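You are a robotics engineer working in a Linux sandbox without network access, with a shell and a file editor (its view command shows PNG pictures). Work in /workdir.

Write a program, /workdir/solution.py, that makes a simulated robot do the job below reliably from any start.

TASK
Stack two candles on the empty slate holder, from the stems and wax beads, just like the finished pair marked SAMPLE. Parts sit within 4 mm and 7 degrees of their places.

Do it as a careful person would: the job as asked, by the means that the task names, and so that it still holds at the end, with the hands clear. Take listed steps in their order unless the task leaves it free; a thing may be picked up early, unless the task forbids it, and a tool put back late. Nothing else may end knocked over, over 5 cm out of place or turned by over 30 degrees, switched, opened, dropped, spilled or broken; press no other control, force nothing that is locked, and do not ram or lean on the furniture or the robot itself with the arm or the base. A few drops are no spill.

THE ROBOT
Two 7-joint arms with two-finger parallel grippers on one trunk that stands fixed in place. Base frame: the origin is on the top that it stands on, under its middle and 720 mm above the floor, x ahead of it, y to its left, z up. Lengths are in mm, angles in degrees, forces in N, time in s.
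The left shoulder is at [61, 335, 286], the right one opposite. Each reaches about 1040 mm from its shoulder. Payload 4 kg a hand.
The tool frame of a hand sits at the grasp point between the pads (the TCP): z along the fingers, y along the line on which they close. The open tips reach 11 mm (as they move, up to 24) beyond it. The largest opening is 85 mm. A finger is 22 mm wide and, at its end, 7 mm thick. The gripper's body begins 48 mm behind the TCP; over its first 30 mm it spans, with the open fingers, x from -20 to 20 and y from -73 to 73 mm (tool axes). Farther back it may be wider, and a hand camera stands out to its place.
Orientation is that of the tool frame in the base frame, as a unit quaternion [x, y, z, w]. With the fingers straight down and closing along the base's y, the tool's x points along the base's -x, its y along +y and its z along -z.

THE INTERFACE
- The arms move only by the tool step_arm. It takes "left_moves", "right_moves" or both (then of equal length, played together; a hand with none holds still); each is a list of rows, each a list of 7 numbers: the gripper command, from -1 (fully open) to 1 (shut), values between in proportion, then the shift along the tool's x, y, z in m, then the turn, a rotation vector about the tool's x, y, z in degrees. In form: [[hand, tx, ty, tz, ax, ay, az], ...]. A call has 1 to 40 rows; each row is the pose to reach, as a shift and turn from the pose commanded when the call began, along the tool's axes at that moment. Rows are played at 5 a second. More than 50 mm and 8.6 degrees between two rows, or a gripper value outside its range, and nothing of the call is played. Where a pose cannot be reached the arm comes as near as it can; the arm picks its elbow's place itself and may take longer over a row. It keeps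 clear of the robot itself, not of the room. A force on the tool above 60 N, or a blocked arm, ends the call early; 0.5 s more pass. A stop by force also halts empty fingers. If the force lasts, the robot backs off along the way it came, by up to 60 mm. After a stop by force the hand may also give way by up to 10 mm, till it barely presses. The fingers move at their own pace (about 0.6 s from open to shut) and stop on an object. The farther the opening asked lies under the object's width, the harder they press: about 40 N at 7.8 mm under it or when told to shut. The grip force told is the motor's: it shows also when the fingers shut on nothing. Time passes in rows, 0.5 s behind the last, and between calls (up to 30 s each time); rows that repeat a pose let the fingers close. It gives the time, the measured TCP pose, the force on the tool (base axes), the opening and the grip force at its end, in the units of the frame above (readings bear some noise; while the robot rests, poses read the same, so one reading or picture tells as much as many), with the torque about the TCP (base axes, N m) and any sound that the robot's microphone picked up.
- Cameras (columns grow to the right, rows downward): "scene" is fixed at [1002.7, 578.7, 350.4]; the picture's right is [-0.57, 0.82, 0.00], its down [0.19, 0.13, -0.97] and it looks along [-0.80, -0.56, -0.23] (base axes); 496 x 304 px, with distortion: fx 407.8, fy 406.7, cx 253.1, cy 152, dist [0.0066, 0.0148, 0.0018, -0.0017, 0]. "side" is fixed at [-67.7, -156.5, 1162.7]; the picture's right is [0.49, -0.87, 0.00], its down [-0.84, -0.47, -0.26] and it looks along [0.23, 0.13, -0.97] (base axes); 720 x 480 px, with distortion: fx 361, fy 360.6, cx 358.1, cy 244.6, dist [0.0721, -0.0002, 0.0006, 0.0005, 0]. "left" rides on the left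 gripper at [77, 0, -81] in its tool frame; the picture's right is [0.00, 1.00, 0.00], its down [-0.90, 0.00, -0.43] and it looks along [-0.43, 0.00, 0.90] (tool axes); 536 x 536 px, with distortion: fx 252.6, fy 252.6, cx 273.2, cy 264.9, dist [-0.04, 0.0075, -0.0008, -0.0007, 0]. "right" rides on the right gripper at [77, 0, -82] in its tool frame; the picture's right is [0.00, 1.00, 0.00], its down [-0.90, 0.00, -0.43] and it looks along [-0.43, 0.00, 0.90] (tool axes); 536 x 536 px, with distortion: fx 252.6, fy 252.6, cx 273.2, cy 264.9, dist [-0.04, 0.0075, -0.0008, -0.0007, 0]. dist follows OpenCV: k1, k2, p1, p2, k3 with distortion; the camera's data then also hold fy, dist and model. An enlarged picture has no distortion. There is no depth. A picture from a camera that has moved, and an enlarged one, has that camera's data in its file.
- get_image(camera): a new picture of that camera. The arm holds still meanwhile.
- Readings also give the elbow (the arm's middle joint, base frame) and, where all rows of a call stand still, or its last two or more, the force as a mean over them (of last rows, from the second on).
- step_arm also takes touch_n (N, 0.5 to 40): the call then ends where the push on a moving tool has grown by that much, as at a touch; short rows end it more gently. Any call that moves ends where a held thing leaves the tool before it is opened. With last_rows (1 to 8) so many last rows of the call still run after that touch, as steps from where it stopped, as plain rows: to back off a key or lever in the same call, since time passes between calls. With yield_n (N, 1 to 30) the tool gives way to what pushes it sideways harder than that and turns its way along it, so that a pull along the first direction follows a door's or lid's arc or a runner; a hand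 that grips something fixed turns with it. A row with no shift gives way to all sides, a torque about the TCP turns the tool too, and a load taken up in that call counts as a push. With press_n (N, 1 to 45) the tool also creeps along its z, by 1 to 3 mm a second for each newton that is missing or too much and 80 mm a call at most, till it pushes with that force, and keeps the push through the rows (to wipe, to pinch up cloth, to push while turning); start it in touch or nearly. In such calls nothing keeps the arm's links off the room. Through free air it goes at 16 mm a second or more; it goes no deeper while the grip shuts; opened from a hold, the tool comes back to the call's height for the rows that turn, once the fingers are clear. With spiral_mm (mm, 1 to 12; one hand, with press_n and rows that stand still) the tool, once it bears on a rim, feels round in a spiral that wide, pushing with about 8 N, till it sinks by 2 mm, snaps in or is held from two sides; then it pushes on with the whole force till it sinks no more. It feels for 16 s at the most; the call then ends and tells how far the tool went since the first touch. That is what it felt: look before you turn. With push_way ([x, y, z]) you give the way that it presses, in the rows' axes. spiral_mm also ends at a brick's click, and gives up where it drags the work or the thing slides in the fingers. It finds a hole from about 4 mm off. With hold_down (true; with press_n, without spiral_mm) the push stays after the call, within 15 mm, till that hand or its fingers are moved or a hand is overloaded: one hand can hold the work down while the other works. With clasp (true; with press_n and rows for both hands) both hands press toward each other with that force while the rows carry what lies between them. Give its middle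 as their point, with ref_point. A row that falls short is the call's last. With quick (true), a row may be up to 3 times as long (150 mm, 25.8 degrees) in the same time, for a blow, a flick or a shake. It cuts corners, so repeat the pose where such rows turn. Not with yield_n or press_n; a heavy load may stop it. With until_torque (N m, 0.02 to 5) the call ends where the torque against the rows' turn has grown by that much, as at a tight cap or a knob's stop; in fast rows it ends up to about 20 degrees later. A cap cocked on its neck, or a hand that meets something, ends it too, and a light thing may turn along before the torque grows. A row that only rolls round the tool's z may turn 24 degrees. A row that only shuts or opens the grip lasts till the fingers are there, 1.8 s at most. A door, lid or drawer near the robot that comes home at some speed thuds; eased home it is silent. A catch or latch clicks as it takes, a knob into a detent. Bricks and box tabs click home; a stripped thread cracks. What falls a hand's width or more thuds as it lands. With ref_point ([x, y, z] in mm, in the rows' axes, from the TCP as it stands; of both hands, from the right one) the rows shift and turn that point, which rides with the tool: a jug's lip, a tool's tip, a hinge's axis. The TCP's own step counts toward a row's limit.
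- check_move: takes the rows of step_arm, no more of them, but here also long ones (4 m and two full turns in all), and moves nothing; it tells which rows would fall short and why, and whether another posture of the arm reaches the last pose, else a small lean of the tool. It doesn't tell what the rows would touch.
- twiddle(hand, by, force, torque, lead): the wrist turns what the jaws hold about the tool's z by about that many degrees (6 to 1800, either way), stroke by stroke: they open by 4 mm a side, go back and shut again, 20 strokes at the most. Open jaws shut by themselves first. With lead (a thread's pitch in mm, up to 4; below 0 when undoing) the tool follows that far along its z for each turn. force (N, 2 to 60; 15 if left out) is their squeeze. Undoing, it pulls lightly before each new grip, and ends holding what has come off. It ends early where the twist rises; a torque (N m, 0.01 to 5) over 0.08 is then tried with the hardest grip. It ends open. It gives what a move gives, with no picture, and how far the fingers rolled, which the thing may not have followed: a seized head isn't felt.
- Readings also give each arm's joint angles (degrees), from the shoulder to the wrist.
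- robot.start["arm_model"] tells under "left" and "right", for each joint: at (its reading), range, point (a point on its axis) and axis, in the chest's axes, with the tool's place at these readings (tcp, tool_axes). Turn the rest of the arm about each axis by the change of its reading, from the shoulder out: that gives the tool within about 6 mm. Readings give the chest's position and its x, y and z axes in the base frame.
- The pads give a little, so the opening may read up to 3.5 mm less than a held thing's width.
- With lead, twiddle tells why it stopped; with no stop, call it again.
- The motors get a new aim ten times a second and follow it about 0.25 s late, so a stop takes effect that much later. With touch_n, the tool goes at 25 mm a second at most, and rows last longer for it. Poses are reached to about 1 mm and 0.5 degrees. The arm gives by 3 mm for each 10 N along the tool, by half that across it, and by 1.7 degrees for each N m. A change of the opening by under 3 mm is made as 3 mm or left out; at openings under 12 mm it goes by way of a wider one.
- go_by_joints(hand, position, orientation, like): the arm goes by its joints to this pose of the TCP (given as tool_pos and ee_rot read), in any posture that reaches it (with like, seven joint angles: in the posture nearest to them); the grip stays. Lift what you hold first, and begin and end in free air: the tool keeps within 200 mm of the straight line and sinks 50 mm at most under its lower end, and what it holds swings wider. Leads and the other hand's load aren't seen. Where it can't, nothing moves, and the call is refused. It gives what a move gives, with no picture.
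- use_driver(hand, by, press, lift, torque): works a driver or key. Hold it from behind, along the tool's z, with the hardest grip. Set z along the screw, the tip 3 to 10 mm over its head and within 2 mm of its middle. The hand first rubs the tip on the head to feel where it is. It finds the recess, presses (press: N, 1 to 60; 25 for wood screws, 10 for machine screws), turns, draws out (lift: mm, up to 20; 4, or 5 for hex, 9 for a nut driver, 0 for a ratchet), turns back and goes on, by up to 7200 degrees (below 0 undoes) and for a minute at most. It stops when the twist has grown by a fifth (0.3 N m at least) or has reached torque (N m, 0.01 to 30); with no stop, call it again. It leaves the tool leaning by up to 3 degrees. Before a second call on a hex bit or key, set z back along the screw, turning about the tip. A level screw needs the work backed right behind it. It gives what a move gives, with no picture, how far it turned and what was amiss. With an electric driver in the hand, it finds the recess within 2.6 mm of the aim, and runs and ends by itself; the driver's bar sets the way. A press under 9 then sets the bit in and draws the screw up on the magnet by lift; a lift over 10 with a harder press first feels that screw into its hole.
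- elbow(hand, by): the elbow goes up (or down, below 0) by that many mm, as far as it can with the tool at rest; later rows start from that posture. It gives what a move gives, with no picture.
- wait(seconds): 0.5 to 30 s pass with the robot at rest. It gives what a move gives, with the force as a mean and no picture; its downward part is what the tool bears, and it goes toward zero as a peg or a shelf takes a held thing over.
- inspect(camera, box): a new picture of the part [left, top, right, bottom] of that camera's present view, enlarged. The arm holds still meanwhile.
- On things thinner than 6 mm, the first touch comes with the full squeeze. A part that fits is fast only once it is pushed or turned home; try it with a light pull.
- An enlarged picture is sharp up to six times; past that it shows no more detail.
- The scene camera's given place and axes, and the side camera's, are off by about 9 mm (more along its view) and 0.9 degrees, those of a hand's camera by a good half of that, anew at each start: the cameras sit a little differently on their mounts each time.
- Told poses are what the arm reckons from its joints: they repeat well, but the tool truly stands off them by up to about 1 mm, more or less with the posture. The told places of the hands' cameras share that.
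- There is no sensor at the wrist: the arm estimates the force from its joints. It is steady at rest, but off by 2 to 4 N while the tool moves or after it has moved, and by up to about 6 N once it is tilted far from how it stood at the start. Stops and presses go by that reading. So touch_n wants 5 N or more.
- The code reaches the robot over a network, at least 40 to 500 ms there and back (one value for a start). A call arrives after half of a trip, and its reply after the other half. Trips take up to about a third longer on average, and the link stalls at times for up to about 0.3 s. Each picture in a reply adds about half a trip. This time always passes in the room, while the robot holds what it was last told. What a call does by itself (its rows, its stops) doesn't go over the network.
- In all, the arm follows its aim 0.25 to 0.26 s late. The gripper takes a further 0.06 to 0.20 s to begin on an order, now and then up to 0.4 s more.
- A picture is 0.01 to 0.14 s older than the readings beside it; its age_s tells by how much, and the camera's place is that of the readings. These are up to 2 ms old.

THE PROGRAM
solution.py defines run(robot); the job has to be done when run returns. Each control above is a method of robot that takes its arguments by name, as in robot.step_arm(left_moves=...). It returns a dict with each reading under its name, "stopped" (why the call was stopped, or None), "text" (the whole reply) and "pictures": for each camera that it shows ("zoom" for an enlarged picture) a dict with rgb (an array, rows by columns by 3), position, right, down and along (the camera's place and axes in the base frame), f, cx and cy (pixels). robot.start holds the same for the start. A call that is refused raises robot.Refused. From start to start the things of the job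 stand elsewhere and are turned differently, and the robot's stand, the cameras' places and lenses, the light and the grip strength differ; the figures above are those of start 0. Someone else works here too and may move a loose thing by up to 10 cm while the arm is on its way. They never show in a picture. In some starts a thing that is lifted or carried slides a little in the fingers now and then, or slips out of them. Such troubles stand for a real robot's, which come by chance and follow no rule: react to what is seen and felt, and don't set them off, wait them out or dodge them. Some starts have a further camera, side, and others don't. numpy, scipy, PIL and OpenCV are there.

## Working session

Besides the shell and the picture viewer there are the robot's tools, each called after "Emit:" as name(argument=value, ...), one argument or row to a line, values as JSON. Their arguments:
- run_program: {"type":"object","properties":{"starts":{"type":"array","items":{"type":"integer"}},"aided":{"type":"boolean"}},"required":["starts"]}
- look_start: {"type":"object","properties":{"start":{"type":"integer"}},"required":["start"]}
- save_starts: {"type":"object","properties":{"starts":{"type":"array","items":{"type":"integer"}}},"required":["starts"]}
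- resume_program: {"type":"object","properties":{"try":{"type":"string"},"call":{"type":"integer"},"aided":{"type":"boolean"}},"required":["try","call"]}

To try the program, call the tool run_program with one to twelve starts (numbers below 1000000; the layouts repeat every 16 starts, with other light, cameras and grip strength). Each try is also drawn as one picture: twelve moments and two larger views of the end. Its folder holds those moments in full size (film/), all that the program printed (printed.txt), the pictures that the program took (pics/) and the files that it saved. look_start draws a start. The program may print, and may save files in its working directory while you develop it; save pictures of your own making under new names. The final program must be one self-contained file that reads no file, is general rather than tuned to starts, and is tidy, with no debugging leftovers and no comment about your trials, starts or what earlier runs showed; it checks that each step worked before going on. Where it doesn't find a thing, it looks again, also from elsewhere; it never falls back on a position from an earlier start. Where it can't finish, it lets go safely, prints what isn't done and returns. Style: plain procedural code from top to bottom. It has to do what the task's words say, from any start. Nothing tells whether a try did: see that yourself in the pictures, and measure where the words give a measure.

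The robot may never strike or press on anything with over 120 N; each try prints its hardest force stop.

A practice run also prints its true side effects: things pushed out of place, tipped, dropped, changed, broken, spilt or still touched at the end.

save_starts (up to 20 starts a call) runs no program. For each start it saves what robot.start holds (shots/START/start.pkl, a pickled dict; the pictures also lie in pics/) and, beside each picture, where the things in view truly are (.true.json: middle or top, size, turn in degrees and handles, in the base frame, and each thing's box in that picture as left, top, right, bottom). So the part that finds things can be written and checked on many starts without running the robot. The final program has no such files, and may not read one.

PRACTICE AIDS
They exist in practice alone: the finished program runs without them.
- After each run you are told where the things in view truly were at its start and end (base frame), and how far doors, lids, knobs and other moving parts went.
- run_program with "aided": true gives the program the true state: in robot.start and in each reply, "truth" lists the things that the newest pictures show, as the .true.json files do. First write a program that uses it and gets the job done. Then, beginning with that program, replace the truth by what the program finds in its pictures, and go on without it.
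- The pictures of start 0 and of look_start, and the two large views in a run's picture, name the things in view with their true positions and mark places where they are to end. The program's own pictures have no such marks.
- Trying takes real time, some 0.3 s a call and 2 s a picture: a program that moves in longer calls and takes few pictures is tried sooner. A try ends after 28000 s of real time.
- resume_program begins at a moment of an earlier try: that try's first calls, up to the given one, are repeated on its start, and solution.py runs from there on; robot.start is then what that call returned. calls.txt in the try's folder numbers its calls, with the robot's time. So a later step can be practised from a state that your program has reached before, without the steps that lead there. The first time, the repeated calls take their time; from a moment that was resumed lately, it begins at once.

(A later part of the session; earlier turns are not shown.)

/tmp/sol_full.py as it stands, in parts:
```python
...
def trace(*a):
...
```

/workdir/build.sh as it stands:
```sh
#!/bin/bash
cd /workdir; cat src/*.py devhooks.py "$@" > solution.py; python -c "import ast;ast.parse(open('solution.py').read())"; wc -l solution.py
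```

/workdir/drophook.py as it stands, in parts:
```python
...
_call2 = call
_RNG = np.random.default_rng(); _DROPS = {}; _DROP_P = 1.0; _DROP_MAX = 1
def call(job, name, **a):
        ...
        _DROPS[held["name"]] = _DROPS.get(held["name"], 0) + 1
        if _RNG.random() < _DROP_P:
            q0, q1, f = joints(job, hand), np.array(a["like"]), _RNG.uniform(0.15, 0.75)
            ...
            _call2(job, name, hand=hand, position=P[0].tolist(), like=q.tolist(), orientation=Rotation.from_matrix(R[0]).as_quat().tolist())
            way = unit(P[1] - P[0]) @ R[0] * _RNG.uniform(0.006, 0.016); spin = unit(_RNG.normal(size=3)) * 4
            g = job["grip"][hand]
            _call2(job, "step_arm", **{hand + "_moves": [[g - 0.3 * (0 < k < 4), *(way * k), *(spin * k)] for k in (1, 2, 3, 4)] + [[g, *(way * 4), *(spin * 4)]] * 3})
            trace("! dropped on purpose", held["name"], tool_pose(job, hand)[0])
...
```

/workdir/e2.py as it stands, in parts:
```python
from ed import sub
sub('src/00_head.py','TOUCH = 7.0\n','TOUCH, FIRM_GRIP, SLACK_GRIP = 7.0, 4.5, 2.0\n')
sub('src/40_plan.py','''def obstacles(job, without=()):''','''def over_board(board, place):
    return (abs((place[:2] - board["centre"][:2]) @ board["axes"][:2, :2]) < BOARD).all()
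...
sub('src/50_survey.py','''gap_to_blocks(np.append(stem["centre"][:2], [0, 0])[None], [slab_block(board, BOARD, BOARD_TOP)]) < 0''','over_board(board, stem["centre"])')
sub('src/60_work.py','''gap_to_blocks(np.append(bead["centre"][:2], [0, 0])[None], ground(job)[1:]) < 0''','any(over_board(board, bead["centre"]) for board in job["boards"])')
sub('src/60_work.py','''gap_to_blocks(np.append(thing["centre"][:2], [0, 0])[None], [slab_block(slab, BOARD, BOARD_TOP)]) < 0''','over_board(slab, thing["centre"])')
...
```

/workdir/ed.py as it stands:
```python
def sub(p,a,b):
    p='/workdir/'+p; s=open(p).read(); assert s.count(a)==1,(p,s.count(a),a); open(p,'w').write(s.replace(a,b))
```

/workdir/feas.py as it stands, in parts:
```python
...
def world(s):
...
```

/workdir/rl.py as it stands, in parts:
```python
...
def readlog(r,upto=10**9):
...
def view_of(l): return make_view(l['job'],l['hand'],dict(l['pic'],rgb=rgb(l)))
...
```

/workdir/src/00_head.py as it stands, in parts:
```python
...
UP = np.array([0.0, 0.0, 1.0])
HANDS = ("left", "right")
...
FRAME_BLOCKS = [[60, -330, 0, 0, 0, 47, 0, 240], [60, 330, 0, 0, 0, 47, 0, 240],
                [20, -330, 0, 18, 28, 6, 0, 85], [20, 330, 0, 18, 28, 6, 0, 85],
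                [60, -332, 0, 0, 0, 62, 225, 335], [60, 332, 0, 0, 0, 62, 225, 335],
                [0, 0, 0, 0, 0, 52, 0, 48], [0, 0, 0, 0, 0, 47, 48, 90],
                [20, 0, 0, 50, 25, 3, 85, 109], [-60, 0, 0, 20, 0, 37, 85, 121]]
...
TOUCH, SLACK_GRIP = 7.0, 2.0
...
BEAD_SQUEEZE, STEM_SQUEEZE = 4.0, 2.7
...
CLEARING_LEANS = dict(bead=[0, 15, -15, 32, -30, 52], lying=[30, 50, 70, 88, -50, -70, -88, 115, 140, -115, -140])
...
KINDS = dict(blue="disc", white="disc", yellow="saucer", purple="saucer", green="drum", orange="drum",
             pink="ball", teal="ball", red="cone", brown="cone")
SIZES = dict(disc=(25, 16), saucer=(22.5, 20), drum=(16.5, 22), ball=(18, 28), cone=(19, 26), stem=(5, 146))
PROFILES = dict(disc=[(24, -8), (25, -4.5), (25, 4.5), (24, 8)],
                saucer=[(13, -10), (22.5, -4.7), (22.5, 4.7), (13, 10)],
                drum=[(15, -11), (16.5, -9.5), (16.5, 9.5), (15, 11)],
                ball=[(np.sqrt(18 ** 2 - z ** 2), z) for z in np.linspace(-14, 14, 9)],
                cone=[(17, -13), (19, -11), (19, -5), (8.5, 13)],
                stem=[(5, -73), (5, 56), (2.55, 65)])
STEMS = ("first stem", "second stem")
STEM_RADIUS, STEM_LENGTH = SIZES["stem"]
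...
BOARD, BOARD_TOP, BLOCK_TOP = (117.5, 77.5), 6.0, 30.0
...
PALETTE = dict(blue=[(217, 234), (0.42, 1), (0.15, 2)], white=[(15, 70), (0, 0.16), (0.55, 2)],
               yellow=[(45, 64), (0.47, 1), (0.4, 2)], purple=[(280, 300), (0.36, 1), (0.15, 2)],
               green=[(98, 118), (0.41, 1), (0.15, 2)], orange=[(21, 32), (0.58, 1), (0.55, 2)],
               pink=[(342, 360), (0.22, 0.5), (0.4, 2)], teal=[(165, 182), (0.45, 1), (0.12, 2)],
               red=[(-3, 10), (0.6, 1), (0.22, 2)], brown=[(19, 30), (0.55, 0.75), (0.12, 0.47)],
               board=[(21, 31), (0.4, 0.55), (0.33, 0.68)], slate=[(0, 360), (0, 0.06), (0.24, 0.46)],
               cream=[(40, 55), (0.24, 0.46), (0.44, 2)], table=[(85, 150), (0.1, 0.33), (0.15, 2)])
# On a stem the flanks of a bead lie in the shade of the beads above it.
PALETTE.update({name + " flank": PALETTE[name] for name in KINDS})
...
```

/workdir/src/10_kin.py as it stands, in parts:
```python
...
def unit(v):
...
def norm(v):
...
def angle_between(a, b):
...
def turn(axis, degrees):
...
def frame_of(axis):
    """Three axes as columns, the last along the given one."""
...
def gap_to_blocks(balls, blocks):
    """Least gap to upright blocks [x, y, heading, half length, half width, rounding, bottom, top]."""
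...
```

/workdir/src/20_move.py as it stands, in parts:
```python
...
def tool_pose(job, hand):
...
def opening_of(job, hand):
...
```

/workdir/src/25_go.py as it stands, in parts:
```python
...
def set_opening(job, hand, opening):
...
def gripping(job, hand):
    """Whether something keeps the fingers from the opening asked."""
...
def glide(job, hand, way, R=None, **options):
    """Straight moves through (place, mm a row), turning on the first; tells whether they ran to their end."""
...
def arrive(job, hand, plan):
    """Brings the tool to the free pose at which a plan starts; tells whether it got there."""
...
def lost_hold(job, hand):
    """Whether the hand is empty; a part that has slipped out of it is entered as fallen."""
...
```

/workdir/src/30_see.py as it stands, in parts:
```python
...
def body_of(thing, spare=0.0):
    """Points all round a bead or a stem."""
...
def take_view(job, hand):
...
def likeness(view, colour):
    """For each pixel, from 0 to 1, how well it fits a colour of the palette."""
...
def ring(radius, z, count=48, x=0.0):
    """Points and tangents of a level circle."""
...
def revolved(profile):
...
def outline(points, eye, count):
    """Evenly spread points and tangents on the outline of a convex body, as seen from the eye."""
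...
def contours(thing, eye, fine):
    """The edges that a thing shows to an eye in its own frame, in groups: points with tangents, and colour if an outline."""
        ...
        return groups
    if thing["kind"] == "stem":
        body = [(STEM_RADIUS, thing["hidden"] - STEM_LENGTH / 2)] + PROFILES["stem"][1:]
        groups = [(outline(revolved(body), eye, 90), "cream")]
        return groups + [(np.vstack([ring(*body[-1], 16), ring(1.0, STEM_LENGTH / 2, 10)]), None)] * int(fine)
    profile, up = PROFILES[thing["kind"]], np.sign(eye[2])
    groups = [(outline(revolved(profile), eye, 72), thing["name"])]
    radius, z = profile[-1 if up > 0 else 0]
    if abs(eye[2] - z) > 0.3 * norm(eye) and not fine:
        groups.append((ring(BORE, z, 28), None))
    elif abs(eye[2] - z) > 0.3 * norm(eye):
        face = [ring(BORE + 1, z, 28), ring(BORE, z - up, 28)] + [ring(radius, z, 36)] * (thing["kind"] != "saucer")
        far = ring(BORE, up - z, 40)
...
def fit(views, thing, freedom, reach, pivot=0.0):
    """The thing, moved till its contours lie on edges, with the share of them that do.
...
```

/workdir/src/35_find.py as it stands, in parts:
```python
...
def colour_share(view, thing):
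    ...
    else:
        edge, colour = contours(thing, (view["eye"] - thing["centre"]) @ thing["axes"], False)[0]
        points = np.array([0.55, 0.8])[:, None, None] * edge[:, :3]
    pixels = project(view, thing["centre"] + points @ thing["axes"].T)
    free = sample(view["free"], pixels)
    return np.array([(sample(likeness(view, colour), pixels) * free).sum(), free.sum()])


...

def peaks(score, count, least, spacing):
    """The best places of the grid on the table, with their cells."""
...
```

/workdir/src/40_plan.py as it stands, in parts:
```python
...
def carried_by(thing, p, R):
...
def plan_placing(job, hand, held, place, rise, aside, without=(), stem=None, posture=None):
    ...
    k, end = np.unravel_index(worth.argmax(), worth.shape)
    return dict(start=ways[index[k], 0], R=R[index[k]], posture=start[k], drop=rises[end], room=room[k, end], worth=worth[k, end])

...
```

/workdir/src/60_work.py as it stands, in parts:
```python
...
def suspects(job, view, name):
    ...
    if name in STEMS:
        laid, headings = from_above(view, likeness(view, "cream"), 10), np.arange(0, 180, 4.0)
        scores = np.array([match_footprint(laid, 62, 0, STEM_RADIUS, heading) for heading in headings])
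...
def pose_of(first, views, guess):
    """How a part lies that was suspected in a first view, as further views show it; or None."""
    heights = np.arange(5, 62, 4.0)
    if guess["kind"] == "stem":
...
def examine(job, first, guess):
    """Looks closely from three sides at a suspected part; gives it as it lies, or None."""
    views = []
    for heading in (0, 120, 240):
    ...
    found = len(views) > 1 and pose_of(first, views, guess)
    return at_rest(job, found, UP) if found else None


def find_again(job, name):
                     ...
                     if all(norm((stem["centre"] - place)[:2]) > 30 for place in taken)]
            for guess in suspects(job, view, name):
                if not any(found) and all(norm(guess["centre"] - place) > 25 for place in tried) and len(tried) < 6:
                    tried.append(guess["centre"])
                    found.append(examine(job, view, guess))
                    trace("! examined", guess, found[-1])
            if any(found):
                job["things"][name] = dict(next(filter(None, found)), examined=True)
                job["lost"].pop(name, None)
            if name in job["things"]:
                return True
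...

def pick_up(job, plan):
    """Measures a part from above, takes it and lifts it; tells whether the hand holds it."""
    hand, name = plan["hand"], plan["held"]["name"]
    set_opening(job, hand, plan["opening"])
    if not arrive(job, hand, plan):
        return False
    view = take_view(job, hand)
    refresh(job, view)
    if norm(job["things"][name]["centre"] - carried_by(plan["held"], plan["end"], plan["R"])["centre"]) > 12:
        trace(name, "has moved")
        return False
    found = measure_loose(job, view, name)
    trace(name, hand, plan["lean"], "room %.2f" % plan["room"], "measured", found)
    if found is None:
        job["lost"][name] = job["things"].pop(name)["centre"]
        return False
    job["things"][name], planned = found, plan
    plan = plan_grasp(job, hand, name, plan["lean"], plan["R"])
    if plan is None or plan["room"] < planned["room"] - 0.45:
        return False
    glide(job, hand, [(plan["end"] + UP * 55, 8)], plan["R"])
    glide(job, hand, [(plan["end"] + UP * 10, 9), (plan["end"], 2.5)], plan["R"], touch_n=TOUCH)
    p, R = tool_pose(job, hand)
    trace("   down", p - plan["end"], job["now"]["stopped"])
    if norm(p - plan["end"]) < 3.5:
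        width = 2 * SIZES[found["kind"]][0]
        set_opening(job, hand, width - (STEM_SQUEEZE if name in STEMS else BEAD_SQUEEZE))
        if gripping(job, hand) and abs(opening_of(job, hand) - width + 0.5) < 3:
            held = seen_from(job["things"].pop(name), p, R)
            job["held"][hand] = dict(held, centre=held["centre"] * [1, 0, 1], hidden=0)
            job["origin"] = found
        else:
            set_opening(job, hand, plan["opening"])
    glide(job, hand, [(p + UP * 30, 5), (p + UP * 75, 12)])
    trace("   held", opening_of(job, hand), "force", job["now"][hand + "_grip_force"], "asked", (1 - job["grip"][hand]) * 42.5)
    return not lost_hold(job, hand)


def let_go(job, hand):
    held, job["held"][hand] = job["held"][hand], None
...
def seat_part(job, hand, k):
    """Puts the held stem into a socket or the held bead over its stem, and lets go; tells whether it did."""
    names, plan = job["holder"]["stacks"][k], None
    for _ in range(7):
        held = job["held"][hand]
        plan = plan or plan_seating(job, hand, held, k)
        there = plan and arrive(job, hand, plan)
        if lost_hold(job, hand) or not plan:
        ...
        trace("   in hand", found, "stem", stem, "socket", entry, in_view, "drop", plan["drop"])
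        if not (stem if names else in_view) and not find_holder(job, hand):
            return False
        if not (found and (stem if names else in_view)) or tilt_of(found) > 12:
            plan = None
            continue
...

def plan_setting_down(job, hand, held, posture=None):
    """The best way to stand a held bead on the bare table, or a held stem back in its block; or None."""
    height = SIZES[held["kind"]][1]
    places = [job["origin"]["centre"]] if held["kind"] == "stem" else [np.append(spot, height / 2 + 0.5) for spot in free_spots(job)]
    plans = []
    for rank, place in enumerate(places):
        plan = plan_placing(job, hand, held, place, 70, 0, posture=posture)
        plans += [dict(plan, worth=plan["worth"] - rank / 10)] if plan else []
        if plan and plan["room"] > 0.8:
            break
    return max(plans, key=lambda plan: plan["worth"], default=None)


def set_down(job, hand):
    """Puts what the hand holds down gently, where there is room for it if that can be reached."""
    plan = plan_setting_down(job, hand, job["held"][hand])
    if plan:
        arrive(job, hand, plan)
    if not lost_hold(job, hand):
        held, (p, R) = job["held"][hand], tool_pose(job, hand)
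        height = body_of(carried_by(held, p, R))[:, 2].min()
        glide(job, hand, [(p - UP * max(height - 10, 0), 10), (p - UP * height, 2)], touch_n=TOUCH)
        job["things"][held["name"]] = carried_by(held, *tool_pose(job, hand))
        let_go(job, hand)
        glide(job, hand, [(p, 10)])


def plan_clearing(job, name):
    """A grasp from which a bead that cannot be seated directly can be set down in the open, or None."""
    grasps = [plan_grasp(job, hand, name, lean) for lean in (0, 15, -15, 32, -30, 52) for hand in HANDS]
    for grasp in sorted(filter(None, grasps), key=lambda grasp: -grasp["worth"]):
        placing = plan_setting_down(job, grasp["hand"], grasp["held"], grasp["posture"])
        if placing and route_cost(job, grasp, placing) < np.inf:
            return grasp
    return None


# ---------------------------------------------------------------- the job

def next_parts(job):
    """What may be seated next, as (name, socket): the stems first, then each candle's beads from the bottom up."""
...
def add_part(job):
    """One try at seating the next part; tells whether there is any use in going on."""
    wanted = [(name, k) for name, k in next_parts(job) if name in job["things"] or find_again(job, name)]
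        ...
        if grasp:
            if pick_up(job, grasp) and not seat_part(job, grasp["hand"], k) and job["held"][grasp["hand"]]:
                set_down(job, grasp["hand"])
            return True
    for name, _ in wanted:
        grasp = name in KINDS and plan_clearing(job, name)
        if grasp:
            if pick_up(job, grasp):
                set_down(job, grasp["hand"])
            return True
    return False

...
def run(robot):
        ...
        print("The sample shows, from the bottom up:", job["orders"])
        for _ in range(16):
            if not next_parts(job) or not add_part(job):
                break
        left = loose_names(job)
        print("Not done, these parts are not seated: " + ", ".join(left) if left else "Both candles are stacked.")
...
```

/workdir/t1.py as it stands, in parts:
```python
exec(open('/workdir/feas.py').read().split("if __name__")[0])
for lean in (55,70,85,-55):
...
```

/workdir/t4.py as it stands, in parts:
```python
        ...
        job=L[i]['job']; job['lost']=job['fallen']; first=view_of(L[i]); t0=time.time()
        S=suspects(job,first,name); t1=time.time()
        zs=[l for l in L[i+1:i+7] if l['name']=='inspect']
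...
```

View /workdir/v/a.png

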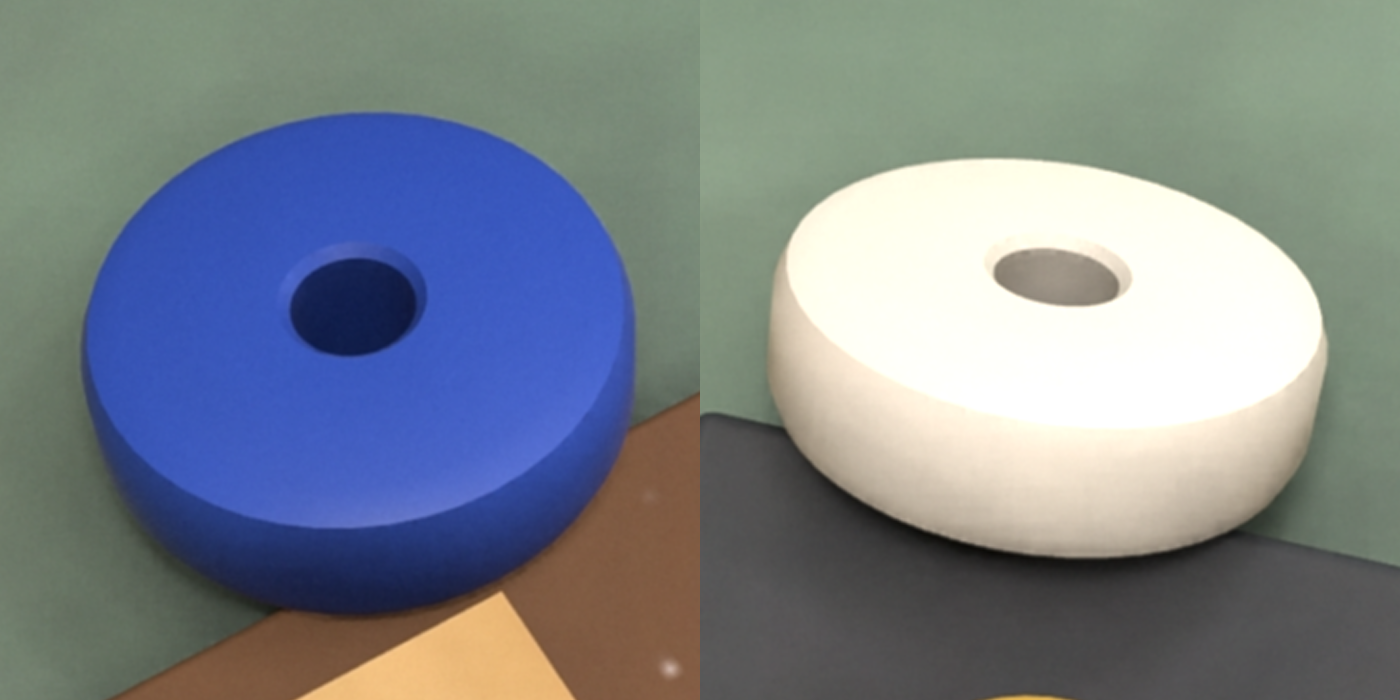

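```bash
cd /workdir && cat > e1.py <<'EOF'
from ed import sub
sub('src/30_see.py','''    radius, z = profile[-1 if up > 0 else 0]
''','''    profile = profile[::-1] if up > 0 else profile
    z, rim = profile[0][1], profile[int(thing["kind"] == "disc")]
''')
sub('src/30_see.py','[ring(radius, z, 36)]','[ring(*rim, 36)]')
sub('src/00_head.py','disc=[(24, -8), (25, -4.5), (25, 4.5), (24, 8)]','disc=[(19, -8), (24, -6.5), (25, -4.5), (25, 4.5), (24, 6.5), (19, 8)]')
EOF
python e1.py; cat > t5.py <<'EOF'
exec(open('/workdir/rl.py').read().split("if __name__")[0])
C=[]
for run,i,n in (('025_start4',58,'blue'),('025_start7',64,'blue'),('025_start4',49,'white')):
    L=readlog(run,i+7); first=view_of(L[i]); job=L[i]['job']; g=suspects(job,first,n)[0]
    views=[dict(view_of(l),slack=1.0) for l in L[i+1:i+7] if l['name']=='inspect']
    f=pose_of(first,views,g) or fit(views,dict(g,centre=g['centre']*[1,1,.7]),[5,5,5,15,15,15],5)
    C.append((views,f))
for r0,r1,z1,z2 in [(19,24,6.5,4.5),(15,24,6.5,4.5),(15,24,6.8,4.5),(15,24.2,6.5,4.5),(15,24.2,6.7,3.5),(15,24.3,6.4,3),(15,24.3,6.8,3),(15,24,6.3,4.5),(15,24.2,6.2,4.5),(15,23.8,6.6,4.5),(15,24.4,6.5,4.5)]:
    PROFILES['disc']=[(r0,-8),(r1,-z1),(25,-z2),(25,z2),(r1,z1),(r0,8)]
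    F=[fit(v,f,[5,5,5,15,15,15],3) for v,f in C]
    print(r0,r1,z1,z2,['%.2f/%.2f t%.1f z%.1f'%(f['outer'],f['inner'],tilt_of(f),f['centre'][2]) for f in F])
EOF
python t5.py
```

```text
19 24 6.5 4.5 ['0.98/0.92 t9.2 z10.5', '0.97/0.94 t9.6 z11.2', '0.96/0.95 t31.4 z17.5']
15 24 6.5 4.5 ['0.98/0.92 t9.2 z10.5', '0.97/0.94 t9.6 z11.2', '0.96/0.95 t31.4 z17.5']
15 24 6.8 4.5 ['0.98/0.90 t9.4 z10.2', '0.99/0.89 t10.0 z10.9', '0.97/0.87 t31.9 z17.1']
15 24.2 6.5 4.5 ['0.99/0.93 t9.3 z8.9', '1.00/0.95 t9.8 z9.8', '0.97/0.96 t31.6 z16.1']
15 24.2 6.7 3.5 ['0.92/0.92 t9.4 z9.1', '0.86/0.94 t10.0 z9.8', '0.95/0.92 t31.9 z16.4']
15 24.3 6.4 3 ['0.88/0.91 t9.5 z8.9', '0.85/0.95 t10.0 z9.4', '0.94/0.91 t31.6 z16.5']
15 24.3 6.8 3 ['0.69/0.91 t9.4 z7.8', '0.68/0.95 t10.0 z8.4', '0.79/0.88 t32.2 z14.7']
15 24 6.3 4.5 ['0.95/0.92 t9.1 z10.5', '0.96/0.93 t9.6 z11.2', '0.90/0.95 t31.1 z17.6']
15 24.2 6.2 4.5 ['0.98/0.93 t9.2 z9.3', '0.97/0.95 t9.6 z10.1', '0.96/0.88 t31.2 z16.4']
15 23.8 6.6 4.5 ['0.96/0.87 t8.9 z11.1', '0.95/0.81 t9.4 z11.5', '0.95/0.94 t31.1 z18.7']
15 24.4 6.5 4.5 ['0.91/0.90 t9.6 z7.7', '0.93/0.92 t10.1 z8.4', '0.92/0.85 t31.8 z15.6']
```

```bash
cd /workdir && cat > e1.py <<'EOF'
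from ed import sub
sub('src/00_head.py','disc=[(19, -8), (24, -6.5), (25, -4.5), (25, 4.5), (24, 6.5), (19, 8)]','disc=[(17, -8), (24.1, -6.5), (25, -4.5), (25, 4.5), (24.1, 6.5), (17, 8)]')
sub('src/00_head.py','''# On a stem the flanks''','''# A lying stem is paler, as it faces the light.
PALETTE["pale cream"] = [(41, 62), (0.12, 0.46), (0.44, 2)]
# On a stem the flanks''')
sub('src/30_see.py','outline(revolved(body), eye, 90), "cream")','outline(revolved(body), eye, 90), "pale cream" if bearing(thing) == "lying" else "cream")')
sub('src/30_see.py','''    if thing["kind"] == "stem":
        levels = np.linspace(thing["hidden"] - STEM_LENGTH / 2 + 3, PROFILES["stem"][1][1], 20)
        points, colour = levels[None, :, None] * UP, "cream"
    else:
        edge, colour = contours(thing, (view["eye"] - thing["centre"]) @ thing["axes"], False)[0]
        points = np.array([0.55, 0.8])[:, None, None] * edge[:, :3]
''','''    edge, colour = contours(thing, (view["eye"] - thing["centre"]) @ thing["axes"], False)[0]
    if thing["kind"] == "stem":
        points = np.linspace(thing["hidden"] - STEM_LENGTH / 2 + 3, PROFILES["stem"][1][1], 20)[None, :, None] * UP
    else:
        points = np.array([0.55, 0.8])[:, None, None] * edge[:, :3]
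''')
sub('src/60_work.py','likeness(view, "cream"), 10)','likeness(view, "pale cream"), 10)')
sub('src/60_work.py','''    heights = np.arange(5, 62, 4.0)''','''    heights = np.arange(5, 62, 5.0)''')
EOF
python e1.py; sed -i 's/^def peaks(score, count, least, spacing):/def peaks(score, count, least, spacing):/' src/35_find.py; cat > t5.py <<'EOF'
exec(open('/workdir/t4.py').read().replace("S=suspects(job,first,name)","_p=peaks\n        def peaks(sc,*a):\n            r=_p(sc,*a); print('   scores',[round(float(sc[c]),2) for _,c in r]); return r\n        S=suspects(job,first,name); peaks=_p"))
EOF
python t5.py 025_start4 025_start7 025_start8 025_start9 | cut -c1-170
```

```text
   scores [0.88]
025_start4 first stem [ -20. -176.   11.] 90 132.0 suspects [[-25.0, -180.0, 10.0]] 3
     err [ 0.8  0.2 -2.4] tilt 90 head 42 1.00/0.96/0.96/1.00 t 0.4 0.2
   scores [0.97, 0.44]
025_start4 second stem [372.  54.   9.] 94 -133.0 suspects [[368.0, 58.0, 10.0], [435.0, 425.0, 10.0]] 3
     err [ 0.1 -0.7 -0.2] tilt 94 head -27 1.00/0.97/0.97/1.00 t 0.4 0.2
   scores [0.89, 0.48, 0.41]
025_start4 orange [180. 100.  11.] 180 129.0 suspects [[180.0, 100.0, 15.0], [360.0, 242.0, 15.0], [128.0, -365.0, 15.0]] 3
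     err [-0.7 -0.  -1. ] tilt 0 head -148 1.00/1.00/0.95/0.84 t 0.0 0.2
   scores [0.93, 0.64, 0.35]
025_start4 white [272. -30.  18.] 32 -74.0 suspects [[275.0, -30.0, 15.0]] 3
     err [-0.5  0.2 -1.3] tilt 32 head -44 1.00/0.97/0.95/0.97 t 0.0 0.2
   scores [0.98]
025_start4 blue [460. 146.  11.] 9 14.0 suspects [[460.0, 145.0, 15.0]] 3
     err [-0.4  0.  -1.3] tilt 9 head -47 1.00/0.98/0.93/1.00 t 0.0 0.2
   scores [0.92, 0.33]
025_start7 second stem [201.  43.  11.] 90 97.0 suspects [[208.0, 45.0, 10.0], [60.0, -408.0, 10.0]] 3
     err [-0.4  0.  -0.3] tilt 90 head -173 1.00/0.96/0.96/1.00 t 0.4 0.2
   scores [0.98, 0.41, 0.21]
025_start7 red [-154. -260.   20.] 121 81.0 suspects [[-158.0, -262.0, 15.0], [70.0, -422.0, 15.0], [-30.0, -522.0, 15.0]] 3
     err [-0.4 -0.9  0.9] tilt 122 head 31 1.00/0.78/0.57/1.00 t 0.0 2.6
   scores [0.9, 0.66]
025_start7 pink [-136. -271.   20.] 180 23.0 suspects [[-138.0, -272.0, 15.0]] 3
     err [ 0.2 -0.1 -1.5] tilt 0 head 86 0.90/1.00/0.95/0.93 t 0.0 0.2
   scores [0.96]
025_start7 blue [344. 189.  11.] 10 83.0 suspects [[342.0, 188.0, 15.0]] 3
     err [ 1.4 -0.  -0.5] tilt 10 head 46 1.00/0.98/0.94/1.00 t 0.0 0.2
   scores [0.96, 0.45]
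025_start8 first stem [307. 229.  11.] 90 49.0 suspects [[310.0, 228.0, 10.0], [455.0, 405.0, 10.0]] 3
     err [-1.   0.2 -2.2] tilt 90 head 139 1.00/0.97/0.97/0.98 t 0.4 0.2
   scores []
025_start8 second stem [-152. -257.   21.] 106 -155.0 suspects [] 3
   scores [0.92, 0.52, 0.48]
025_start9 first stem [283.  41.  11.] 90 -46.0 suspects [[288.0, 45.0, 10.0], [545.0, 500.0, 10.0], [430.0, 435.0, 10.0]] 3
     err [-0.4  0.1 -1.9] tilt 90 head -137 0.95/0.94/0.94/1.00 t 0.4 0.2
   scores [0.64, 0.57]
025_start9 second stem [-112. -361.    5.] 90 -81.0 suspects [[292.0, 50.0, 10.0], [-95.0, -355.0, 10.0]] 3
     err [-0.8 -0.5 -1.1] tilt 90 head -171 0.94/0.96/0.96/1.00 t 0.4 0.2
   scores [0.91, 0.69]
025_start9 teal [ -99. -136.   18.] 90 43.0 suspects [[-100.0, -135.0, 15.0]] 3
     err [-0.6  0.6 -1. ] tilt 90 head 134 1.00/1.00/1.00/0.97 t 0.0 1.2
   scores [0.84, 0.38, 0.33]
025_start9 orange [218.  48.  15.] 19 -178.0 suspects [[218.0, 50.0, 15.0], [338.0, 202.0, 15.0], [125.0, -368.0, 15.0]] 3
     err [ 0.2  0.3 -0.5] tilt 19 head -126 1.00/0.99/0.87/0.87 t 0.0 0.2Traceback (most recent call last):
  File "/workdir/e1.py", line 7, in <module>
    sub('src/30_see.py','''    if thing["kind"] == "stem":
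    ~~~^^^^^^^^^^^^^^^^^^^^^^^^^^^^^^^^^^^^^^^^^^^^^^^^^^^
            levels = np.linspace(thing["hidden"] - STEM_LENGTH / 2 + 3, PROFILES["stem"][1][1], 20)
            ^^^^^^^^^^^^^^^^^^^^^^^^^^^^^^^^^^^^^^^^^^^^^^^^^^^^^^^^^^^^^^^^^^^^^^^^^^^^^^^^^^^^^^^
    ...<8 lines>...
            points = np.array([0.55, 0.8])[:, None, None] * edge[:, :3]
            ^^^^^^^^^^^^^^^^^^^^^^^^^^^^^^^^^^^^^^^^^^^^^^^^^^^^^^^^^^^
    ''')
    ^^^^
  File "/workdir/ed.py", line 2, in sub
    p='/workdir/'+p; s=open(p).read(); assert s.count(a)==1,(p,s.count(a),a); open(p,'w').write(s.replace(a,b))
                                              ^^^^^^^^^^^^^
AssertionError: ('/workdir/src/30_see.py', 0, '    if thing["kind"] == "stem":\n        levels = np.linspace(thing["hidden"] - STEM_LENGTH / 2 + 3, PROFILES["stem"][1][1], 20)\n        points, colour = levels[None, :, None] * UP, "cream"\n    else:\n        edge, colour = contours(thing, (view["eye"] - thing["centre"]) @ thing["axes"], False)[0]\n        points = np.array([0.55, 0.8])[:, None, None] * edge[:, :3]\n')
```

```bash
cd /workdir && grep -n "def colour_share" -r src; python - <<'EOF'
import re
s=open('/workdir/e1.py').read()
i=s.index("sub('src/30_see.py','''    if thing")
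exec("from ed import sub\n"+s[i:].replace("src/30_see.py","src/35_find.py"))
EOF
python t5.py 025_start4 025_start7 025_start8 025_start9 | cut -c1-170 | grep -B1 -A1 stem | grep -v "^--"
```

```text
src/35_find.py:13:def colour_share(view, thing):
   scores [0.84, 0.42]
025_start4 first stem [ -20. -176.   11.] 90 132.0 suspects [[-25.0, -180.0, 10.0], [105.0, -312.0, 10.0]] 3
     err [ 0.2 -0.5 -0.9] tilt 90 head 42 1.00/0.96/0.96/0.99 t 0.5 0.3
   scores [0.95, 0.44]
025_start4 second stem [372.  54.   9.] 94 -133.0 suspects [[368.0, 58.0, 10.0], [432.0, 425.0, 10.0]] 3
     err [ 0.1 -0.7 -0.1] tilt 94 head -27 1.00/0.97/0.97/0.99 t 0.4 0.3
   scores [0.88, 0.37, 0.3]
025_start7 second stem [201.  43.  11.] 90 97.0 suspects [[208.0, 45.0, 10.0], [-5.0, -448.0, 10.0]] 3
     err [-0.3  0.  -0.3] tilt 90 head -173 1.00/0.96/0.96/0.98 t 0.4 0.3
   scores [0.96, 0.45]
025_start8 first stem [307. 229.  11.] 90 49.0 suspects [[310.0, 228.0, 10.0], [452.0, 408.0, 10.0]] 3
     err [-1.   0.2 -2.2] tilt 90 head 139 1.00/0.97/0.97/1.00 t 0.4 0.3
   scores [0.87, 0.43]
025_start8 second stem [-152. -257.   21.] 106 -155.0 suspects [[-145.0, -258.0, 10.0], [100.0, -300.0, 10.0]] 3
     err [-1.3  0.9 -1.9] tilt 106 head 175 0.97/0.97/0.97/0.86 t 0.4 0.3
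   scores [0.9, 0.58, 0.47]
025_start9 first stem [283.  41.  11.] 90 -46.0 suspects [[285.0, 42.0, 10.0], [595.0, 472.0, 10.0], [428.0, 435.0, 10.0]] 3
     err [-0.7 -0.2 -2.1] tilt 90 head -136 0.95/0.94/0.94/1.00 t 0.4 0.3
   scores [0.64, 0.58, 0.39]
025_start9 second stem [-112. -361.    5.] 90 -81.0 suspects [[288.0, 45.0, 10.0], [-98.0, -355.0, 10.0], [60.0, -398.0, 10.0]] 3
     err [-0.8 -0.5 -1. ] tilt 90 head -171 0.94/0.96/0.96/1.00 t 0.4 0.3
```

```bash
cd /workdir && cat > e1.py <<'EOF'
from ed import sub
s=open('src/60_work.py').read()
s=s.replace('''            for guess in suspects(job, view, name):
                if not any(found) and all(norm(guess["centre"] - place) > 25 for place in tried) and len(tried) < 6:
                    tried.append(guess["centre"])
                    found.append(examine(job, view, guess))
                    trace("! examined", guess, found[-1])
            if any(found):
                job["things"][name] = dict(next(filter(None, found)), examined=True)
                job["lost"].pop(name, None)
''','''            guesses = [guess for guess in suspects(job, view, name) if all(norm(guess["centre"] - place) > 25 for place in tried)]
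            if guesses and not found:
                tried.append(guesses[0]["centre"])
                found = examine(job, view, guesses[0])
                trace("! examined", guesses[0], *found)
            if found:
                job["things"][name] = found[0]
                job["lost"].pop(name, None)
''')
s=s.replace('''gives it as it lies, or None."""
    views = []''','''gives a list with the part as it lies, if it is that."""
    views = []''').replace('''    return at_rest(job, found, UP) if found else None
''','''    return [dict(at_rest(job, found, UP), examined=True)] if found else []
''')
a=s.index('def pick_up('); b=s.index('def let_go(')
s=s[:a]+'''def pick_up(job, plan):
    """Measures a part from above, takes it and lifts it; tells whether the hand holds it."""
    hand, thing, name = plan["hand"], plan["thing"], plan["thing"]["name"]
    set_opening(job, hand, plan["opening"])
    if not arrive(job, hand, plan):
        return False
    view = take_view(job, hand)
    refresh(job, view)
    if norm(job["things"][name]["centre"] - thing["centre"]) > 12:
        trace(name, "has moved")
        return False
    found = measure_loose(job, view, dict(thing, centre=job["things"][name]["centre"]))
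    trace(name, hand, plan["lean"], "room %.2f" % plan["room"], "measured", found)
    coloured, free = colour_share(view, thing)
    found = found or (thing.get("examined") and coloured > 0.4 * free and thing)
    if not found:
        job["lost"][name] = job["things"].pop(name)["centre"]
        return False
    job["things"][name], planned = dict(found, examined=False), plan
    plan = plan_grasp(job, hand, job["things"][name], plan["lean"], plan)
    if plan is None or plan["room"] < planned["room"] - 0.45:
        return False
    glide(job, hand, [(plan["end"] + UP * 55, 8)], plan["R"])
    glide(job, hand, [(plan["end"] + UP * 10, 9), (plan["end"], 2.5)], plan["R"], touch_n=TOUCH)
    (p, R), width = tool_pose(job, hand), 2 * SIZES[thing["kind"]][0]
    trace("   down", p - plan["end"], job["now"]["stopped"])
    if norm(p - plan["end"]) < 3.5:
        set_opening(job, hand, width - (STEM_SQUEEZE if name in STEMS else BEAD_SQUEEZE))
        if gripping(job, hand) and abs(opening_of(job, hand) - width + 0.5) < 3:
            held = seen_from(job["things"].pop(name), p, R)
            job["held"][hand], job["last grasp"] = dict(held, centre=held["centre"] * [1, 0, 1], hidden=0), plan
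        else:
            set_opening(job, hand, plan["opening"])
    glide(job, hand, [(p + UP * 30, 5), (p + UP * 75, 12)])
    trace("   held", opening_of(job, hand), "force", job["now"][hand + "_grip_force"], "asked", (1 - job["grip"][hand]) * 42.5)
    return not lost_hold(job, hand)


'''+s[b:]
s=s.replace('''    names, plan = job["holder"]["stacks"][k], None
''','''    names, plan, confirmed = job["holder"]["stacks"][k], None, False
''')
s=s.replace('''        if not (stem if names else in_view) and not find_holder(job, hand):
            return False
        if not (found and (stem if names else in_view)) or tilt_of(found) > 12:
''','''        located = stem if names else in_view or confirmed
        confirmed = confirmed or (not located and find_holder(job, hand))
        if not (found and located) or tilt_of(found) > 12:
''')
s=s.replace('''        confirmed = confirmed or (not located and find_holder(job, hand))
''','''        if not located:
            confirmed = find_holder(job, hand)
''')
s=s.replace('''        held = job["held"][hand]
        plan = plan or plan_seating(job, hand, held, k)
''','''        held = job["held"][hand]
        plan = held and (plan or plan_seating(job, hand, held, k))
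''')
a=s.index('def plan_setting_down('); b=s.index('# ---------------------------------------------------------------- the job')
s=s[:a]+'''def plan_setting_down(job, hand, held, posture=None):
    """The best way to put a held bead on the bare table, as nearly upright as the hand can get it there; or None."""
    down, plans = -held["axes"][:, 2], []
    for lean in (52, 28):
        righted = dict(held, axes=turn(np.cross(down, UP), max(angle_between(down, UP) - lean, 0)) @ held["axes"])
        height = ((held["centre"] - body_of(held)) @ righted["axes"][:, 2]).max()
        for rank, spot in enumerate(free_spots(job)):
            plan = plan_placing(job, hand, righted, np.append(spot, height), 70, 0, posture=posture)
            plans += [dict(plan, worth=plan["worth"] - rank / 10)] if plan else []
            if plan and plan["room"] > 0.8:
                break
        if plans:
            return max(plans, key=lambda plan: plan["worth"])
    return None


def set_down(job, hand):
    """Puts a held bead down gently in the open; a stem, or a bead that finds no room, goes back to where it was."""
    plans = [job["held"][hand]["name"] in KINDS and plan_setting_down(job, hand, job["held"][hand]), job["last grasp"]]
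    plan = next((plan for plan in plans if plan and job["held"][hand] and arrive(job, hand, plan)), None)
    if not lost_hold(job, hand):
        held, (p, R) = job["held"][hand], tool_pose(job, hand)
        end = plan["end"] if plan else p - UP * body_of(carried_by(held, p, R))[:, 2].min()
        glide(job, hand, [(end + UP * 30, 10), (end, 2.5)], touch_n=TOUCH)
        job["lost"][held["name"]] = carried_by(held, *tool_pose(job, hand))["centre"]
        trace("! set down", held["name"], job["lost"][held["name"]], tool_pose(job, hand)[0] - end)
        let_go(job, hand)
        glide(job, hand, [(p, 10)])


def plan_clearing(job, name):
    """A grasp from which a bead that cannot be seated directly can be set down in the open, or None."""
    thing = job["things"][name]
    grasps = [plan_grasp(job, hand, one, lean) for lean in CLEARING_LEANS[bearing(thing)] for hand in HANDS for one in ways_up(thing)]
    for grasp in sorted(filter(None, grasps), key=lambda grasp: max(abs(grasp["lean"]) - 50, 0) / 40 - grasp["worth"]):
        placing = plan_setting_down(job, grasp["hand"], grasp["held"], grasp["posture"])
        if placing and route_cost(job, grasp, placing) < np.inf:
            return grasp
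    return None


'''+s[b:]
s=s.replace('''        for _ in range(16):
            if not next_parts(job) or not add_part(job):
                break
''','''        for _ in range(45):
            try:
                if not next_parts(job) or not add_part(job):
                    break
            except robot.Refused as refusal:
                print("A move was refused:", refusal)
            for hand in HANDS:
                if job["held"][hand]:
                    set_down(job, hand)
''')
s=s.replace('''            if pick_up(job, grasp) and not seat_part(job, grasp["hand"], k) and job["held"][grasp["hand"]]:
                set_down(job, grasp["hand"])
            return True
''','''            if pick_up(job, grasp):
                seat_part(job, grasp["hand"], k)
            return True
''').replace('''            if pick_up(job, grasp):
                set_down(job, grasp["hand"])
            return True
''','''            pick_up(job, grasp)
            return True
''').replace('''    """One try at seating the next part; tells whether there is any use in going on."""''','''    """One try at seating the next part, or else at lifting it out of a tight spot; tells whether there is any use in going on."""''')
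open('src/60_work.py','w').write(s)
sub('src/40_plan.py','return dict(start=ways[index[k], 0], R=R[index[k]],','return dict(start=ways[index[k], 0], end=ways[index[k], end], R=R[index[k]],')
EOF
python e1.py; cat > t6.py <<'EOF'
exec(open('/workdir/feas.py').read().split("if __name__")[0])
rng=np.random.default_rng(int(sys.argv[1])); kind=sys.argv[2]
for it in range(int(sys.argv[3])):
    s=int(rng.integers(16)); job=world(s); t0=time.time()
    if kind=='stem':
        name=STEMS[1]; job['things'].pop(name); job['things'].pop(STEMS[0]); job['holder']['stacks'][0]=[STEMS[0]]; k=1
    else:
        name=str(rng.choice(kind.split(','))); k=int(name in job['orders'][1]); n=job['orders'][k].index(name)
        for j in (0,1):
            job['holder']['stacks'][j]=[STEMS[j]]+job['orders'][j][:n if j==k else 5*(j<k)]
            for x in job['holder']['stacks'][j]: job['things'].pop(x)
        job['things'].pop(name)
    while True:
        u,v=rng.uniform(-350,350),rng.uniform(-250,-10); c=np.array([u-v,u+v,0])*.7071
        tl=121 if KINDS.get(name)=='cone' else 90
        if len(sys.argv)>4: tl=float(sys.argv[4])
        ax=turn(UP,rng.uniform(0,360))@turn([0,1,0],float(tl))@UP
        th=new_thing(name,KINDS.get(name,'stem'),c,0,frame_of(ax),hidden=0)
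        pts=body_of(th); th['centre'][2]=-pts[:,2].min()
        B=thing_balls(th); on=any(over(b,BOARD,B[:,:3]).mean()>0.5 for b in job['boards']); part=any(over(b,BOARD,B[:,:3],-5).any() for b in job['boards'])
        if part and not on: continue
        th['centre'][2]+=6*on
        if gap_to_blocks(thing_balls(th),obstacles(job)+FRAME_BLOCKS)>0: break
    job['things'][name]=th
    g=plan_transfer(job,name,k); how='direct'
    if not g and name in KINDS: g=plan_clearing(job,name); how='clear'
    pl=g and how=='direct' and plan_seating(job,g['hand'],g['held'],k,g['posture'])
    print(s,name,c.round(),'gap %.0f'%gap_to_blocks(thing_balls(th),obstacles(job)+FRAME_BLOCKS),g and (how,g['hand'],g['lean'],int(g['spot']),'room %.1f'%g['room'],'w %.1f'%g['worth'],pl and 'd%d r%.1f'%(pl['drop'],pl['room'])),'t',round(time.time()-t0),flush=True)
EOF
(OMP_NUM_THREADS=1 timeout 500 python t6.py 1 stem 22 > v/o1.txt 2>&1 &  OMP_NUM_THREADS=1 timeout 500 python t6.py 2 pink,teal,green,orange,red,brown,blue,yellow 22 > v/o2.txt 2>&1; wait); cat v/o1.txt v/o2.txt
```

```text
7 second stem [268.  17.   0.] gap -11 ('direct', 'right', 55, 0, 'room 1.0', 'w -0.2', 'd0 r1.0') t 0
8 second stem [283.  90.   0.] gap -11 ('direct', 'right', 55, 0, 'room 1.0', 'w 0.4', 'd0 r1.0') t 2
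14 second stem [244. 171.   0.] gap -11 ('direct', 'left', 55, 0, 'room 1.0', 'w 0.4', 'd0 r1.0') t 0
0 second stem [ 124. -227.    0.] gap -11 ('direct', 'right', -55, 2, 'room 0.9', 'w -0.1', 'd0 r0.9') t 7
8 second stem [251. 112.   0.] gap -11 ('direct', 'left', 55, 1, 'room 1.0', 'w -0.4', 'd0 r1.0') t 1
6 second stem [ -78. -344.    0.] gap -11 ('direct', 'right', 55, 2, 'room 1.0', 'w -1.0', 'd0 r1.0') t 4
2 second stem [ -71. -297.    0.] gap -11 ('direct', 'right', 55, 0, 'room 1.0', 'w 0.1', 'd0 r1.0') t 2
11 second stem [222. 115.   0.] gap -11 ('direct', 'right', 70, 0, 'room 1.0', 'w 0.4', 'd0 r1.0') t 1
4 second stem [ -55. -148.    0.] gap -11 ('direct', 'right', 55, 0, 'room 1.0', 'w 0.3', 'd0 r1.0') t 3
7 second stem [247.  99.   0.] gap -11 ('direct', 'left', 55, 0, 'room 0.9', 'w 0.2', 'd0 r1.0') t 0
11 second stem [ -20. -116.    0.] gap -11 ('direct', 'left', 55, 0, 'room 0.9', 'w -0.5', 'd0 r1.0') t 1
10 second stem [-13. -98.   0.] gap -11 ('direct', 'right', 55, 0, 'room 1.0', 'w 0.3', 'd0 r1.0') t 2
4 second stem [314. 144.   0.] gap -11 ('direct', 'left', 55, 0, 'room 1.0', 'w 0.4', 'd0 r1.0') t 0
13 second stem [ -93. -217.    0.] gap -11 ('direct', 'right', 55, 0, 'room 1.0', 'w -0.0', 'd0 r1.0') t 3
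9 second stem [118.  52.   0.] gap -11 ('direct', 'left', 55, 1, 'room 1.0', 'w -0.3', 'd0 r1.0') t 0
2 second stem [-126. -276.    0.] gap -11 ('direct', 'right', 70, 0, 'room 1.0', 'w 0.4', 'd0 r1.0') t 6
10 second stem [ 26. -95.   0.] gap -11 None t 0
4 second stem [313.  67.   0.] gap -11 ('direct', 'left', 55, 0, 'room 0.9', 'w 0.5', 'd0 r1.0') t 0
9 second stem [  25. -138.    0.] gap -11 ('direct', 'left', 70, 0, 'room 1.0', 'w -0.0', 'd0 r1.0') t 3
13 second stem [ -15. -233.    0.] gap -11 ('direct', 'left', -85, 0, 'room 0.2', 'w -1.3', 'd0 r1.0') t 1
7 second stem [283.  20.   0.] gap -11 ('direct', 'right', 42, 0, 'room 0.9', 'w 0.3', 'd0 r1.0') t 1
10 second stem [290. 171.   0.] gap -11 ('direct', 'left', 55, 0, 'room 1.0', 'w 0.4', 'd0 r1.0') t 0
13 green [ -90. -350.    0.] gap -25 ('direct', 'right', 70, 0, 'room 1.0', 'w 0.3', 'd0 r1.0') t 3
4 red [ -70. -277.    0.] gap -32 ('direct', 'right', 70, 0, 'room 0.1', 'w -0.6', 'd0 r1.0') t 2
15 orange [79. 53.  0.] gap -25 ('direct', 'right', 70, 0, 'room 0.8', 'w 0.6', 'd0 r1.0') t 0
6 orange [ -37. -273.    0.] gap -25 ('direct', 'right', 55, 0, 'room 0.8', 'w 0.3', 'd0 r1.0') t 5
11 yellow [259.  14.   0.] gap -25 ('direct', 'left', 55, 0, 'room 1.0', 'w 0.8', 'd0 r1.0') t 1
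3 orange [254. -63.   0.] gap -25 ('direct', 'left', 55, 0, 'room 1.0', 'w 0.5', 'd0 r1.0') t 0
15 teal [252. 129.   0.] gap -30 ('direct', 'left', 55, 0, 'room 1.0', 'w 0.8', 'd0 r1.0') t 0
9 brown [  43. -135.    0.] gap -32 ('direct', 'left', -85, 0, 'room 1.0', 'w 0.3', 'd0 r1.0') t 4
7 blue [255.  71.   0.] gap -22 ('direct', 'right', 55, 0, 'room 1.0', 'w 0.8', 'd0 r1.0') t 2
10 green [-171. -286.    0.] gap -25 ('direct', 'right', 55, 0, 'room 1.0', 'w 0.5', 'd0 r1.0') t 4
4 yellow [277.  54.   0.] gap -25 ('direct', 'left', 55, 0, 'room 0.7', 'w 0.6', 'd0 r1.0') t 1
12 red [239.  24.   0.] gap -32 ('direct', 'right', 70, 0, 'room 0.8', 'w 0.7', 'd0 r1.0') t 11
15 teal [ -83. -232.    0.] gap -30 ('direct', 'left', 55, 0, 'room 1.0', 'w 0.5', 'd0 r1.0') t 3
1 pink [325.   5.   0.] gap -30 ('direct', 'right', 42, 0, 'room 1.0', 'w 0.9', 'd0 r0.9') t 8
8 orange [203.  45.   0.] gap -25 None t 0
3 red [368.  92.   0.] gap -32 ('direct', 'right', 70, 0, 'room 1.0', 'w 0.8', 'd0 r1.0') t 0
15 red [-100. -353.    0.] gap -32 ('clear', 'right', 140, 0, 'room 1.0', 'w 0.5', False) t 2
4 blue [-115. -368.    0.] gap -22 ('direct', 'right', 55, 0, 'room 1.0', 'w 0.4', 'd0 r1.0') t 1
9 blue [ -26. -360.    0.] gap -22 ('direct', 'right', 55, 0, 'room 0.3', 'w -0.2', 'd0 r1.0') t 5
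5 orange [  79. -258.    0.] gap -25 None t 0
15 green [ 187. -164.    0.] gap -25 ('direct', 'right', 70, 0, 'room 1.0', 'w 0.9', 'd0 r1.0') t 1
15 teal [ -84. -129.    0.] gap -30 ('direct', 'right', 55, 0, 'room 1.0', 'w 0.4', 'd0 r1.0') t 2
```

```bash
cd /workdir && cat > e1.py <<'EOF'
from ed import sub
sub('src/60_work.py','''    for name, _ in wanted:
        grasp = name in KINDS and plan_clearing(job, name)
''','''    places = np.array([job["things"][name]["centre"] for name, _ in wanted]).reshape(-1, 3)
    distances = {name: norm(places - bead["centre"]).min(initial=999) for name, bead in job["things"].items() if name in KINDS}
    for name in sorted(distances, key=distances.get):
        grasp = distances[name] < 100 and plan_clearing(job, name)
''')
sub('src/60_work.py','or else at lifting it out of a tight spot; tells','or else at making room for it; tells')
sub('drophook.py','_DROP_P = 1.0','_DROP_P = 0.35')
sub('drophook.py','if _RNG.random() < _DROP_P:','if _RNG.random() < (0.8 if held["kind"] == "stem" else _DROP_P):')
sub('drophook.py','''[[g - 0.3 * (0 < k < 4), *(way * k), *(spin * k)] for k in (1, 2, 3, 4)] + [[g, *(way * 4), *(spin * 4)]] * 3})''','''[[g - 0.3 * (k > 1), *(way * k), *(spin * k)] for k in (1, 2, 3, 4, 4, 4, 4)] + [[g, *(way * 4), *(spin * 4)]] * 3})''')
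sub('drophook.py','spin = unit(_RNG.normal(size=3)) * 4','spin = unit(_RNG.normal(size=3)) * 8')
EOF
python e1.py; ./build.sh drophook.py
```

```text
1778 solution.py
```

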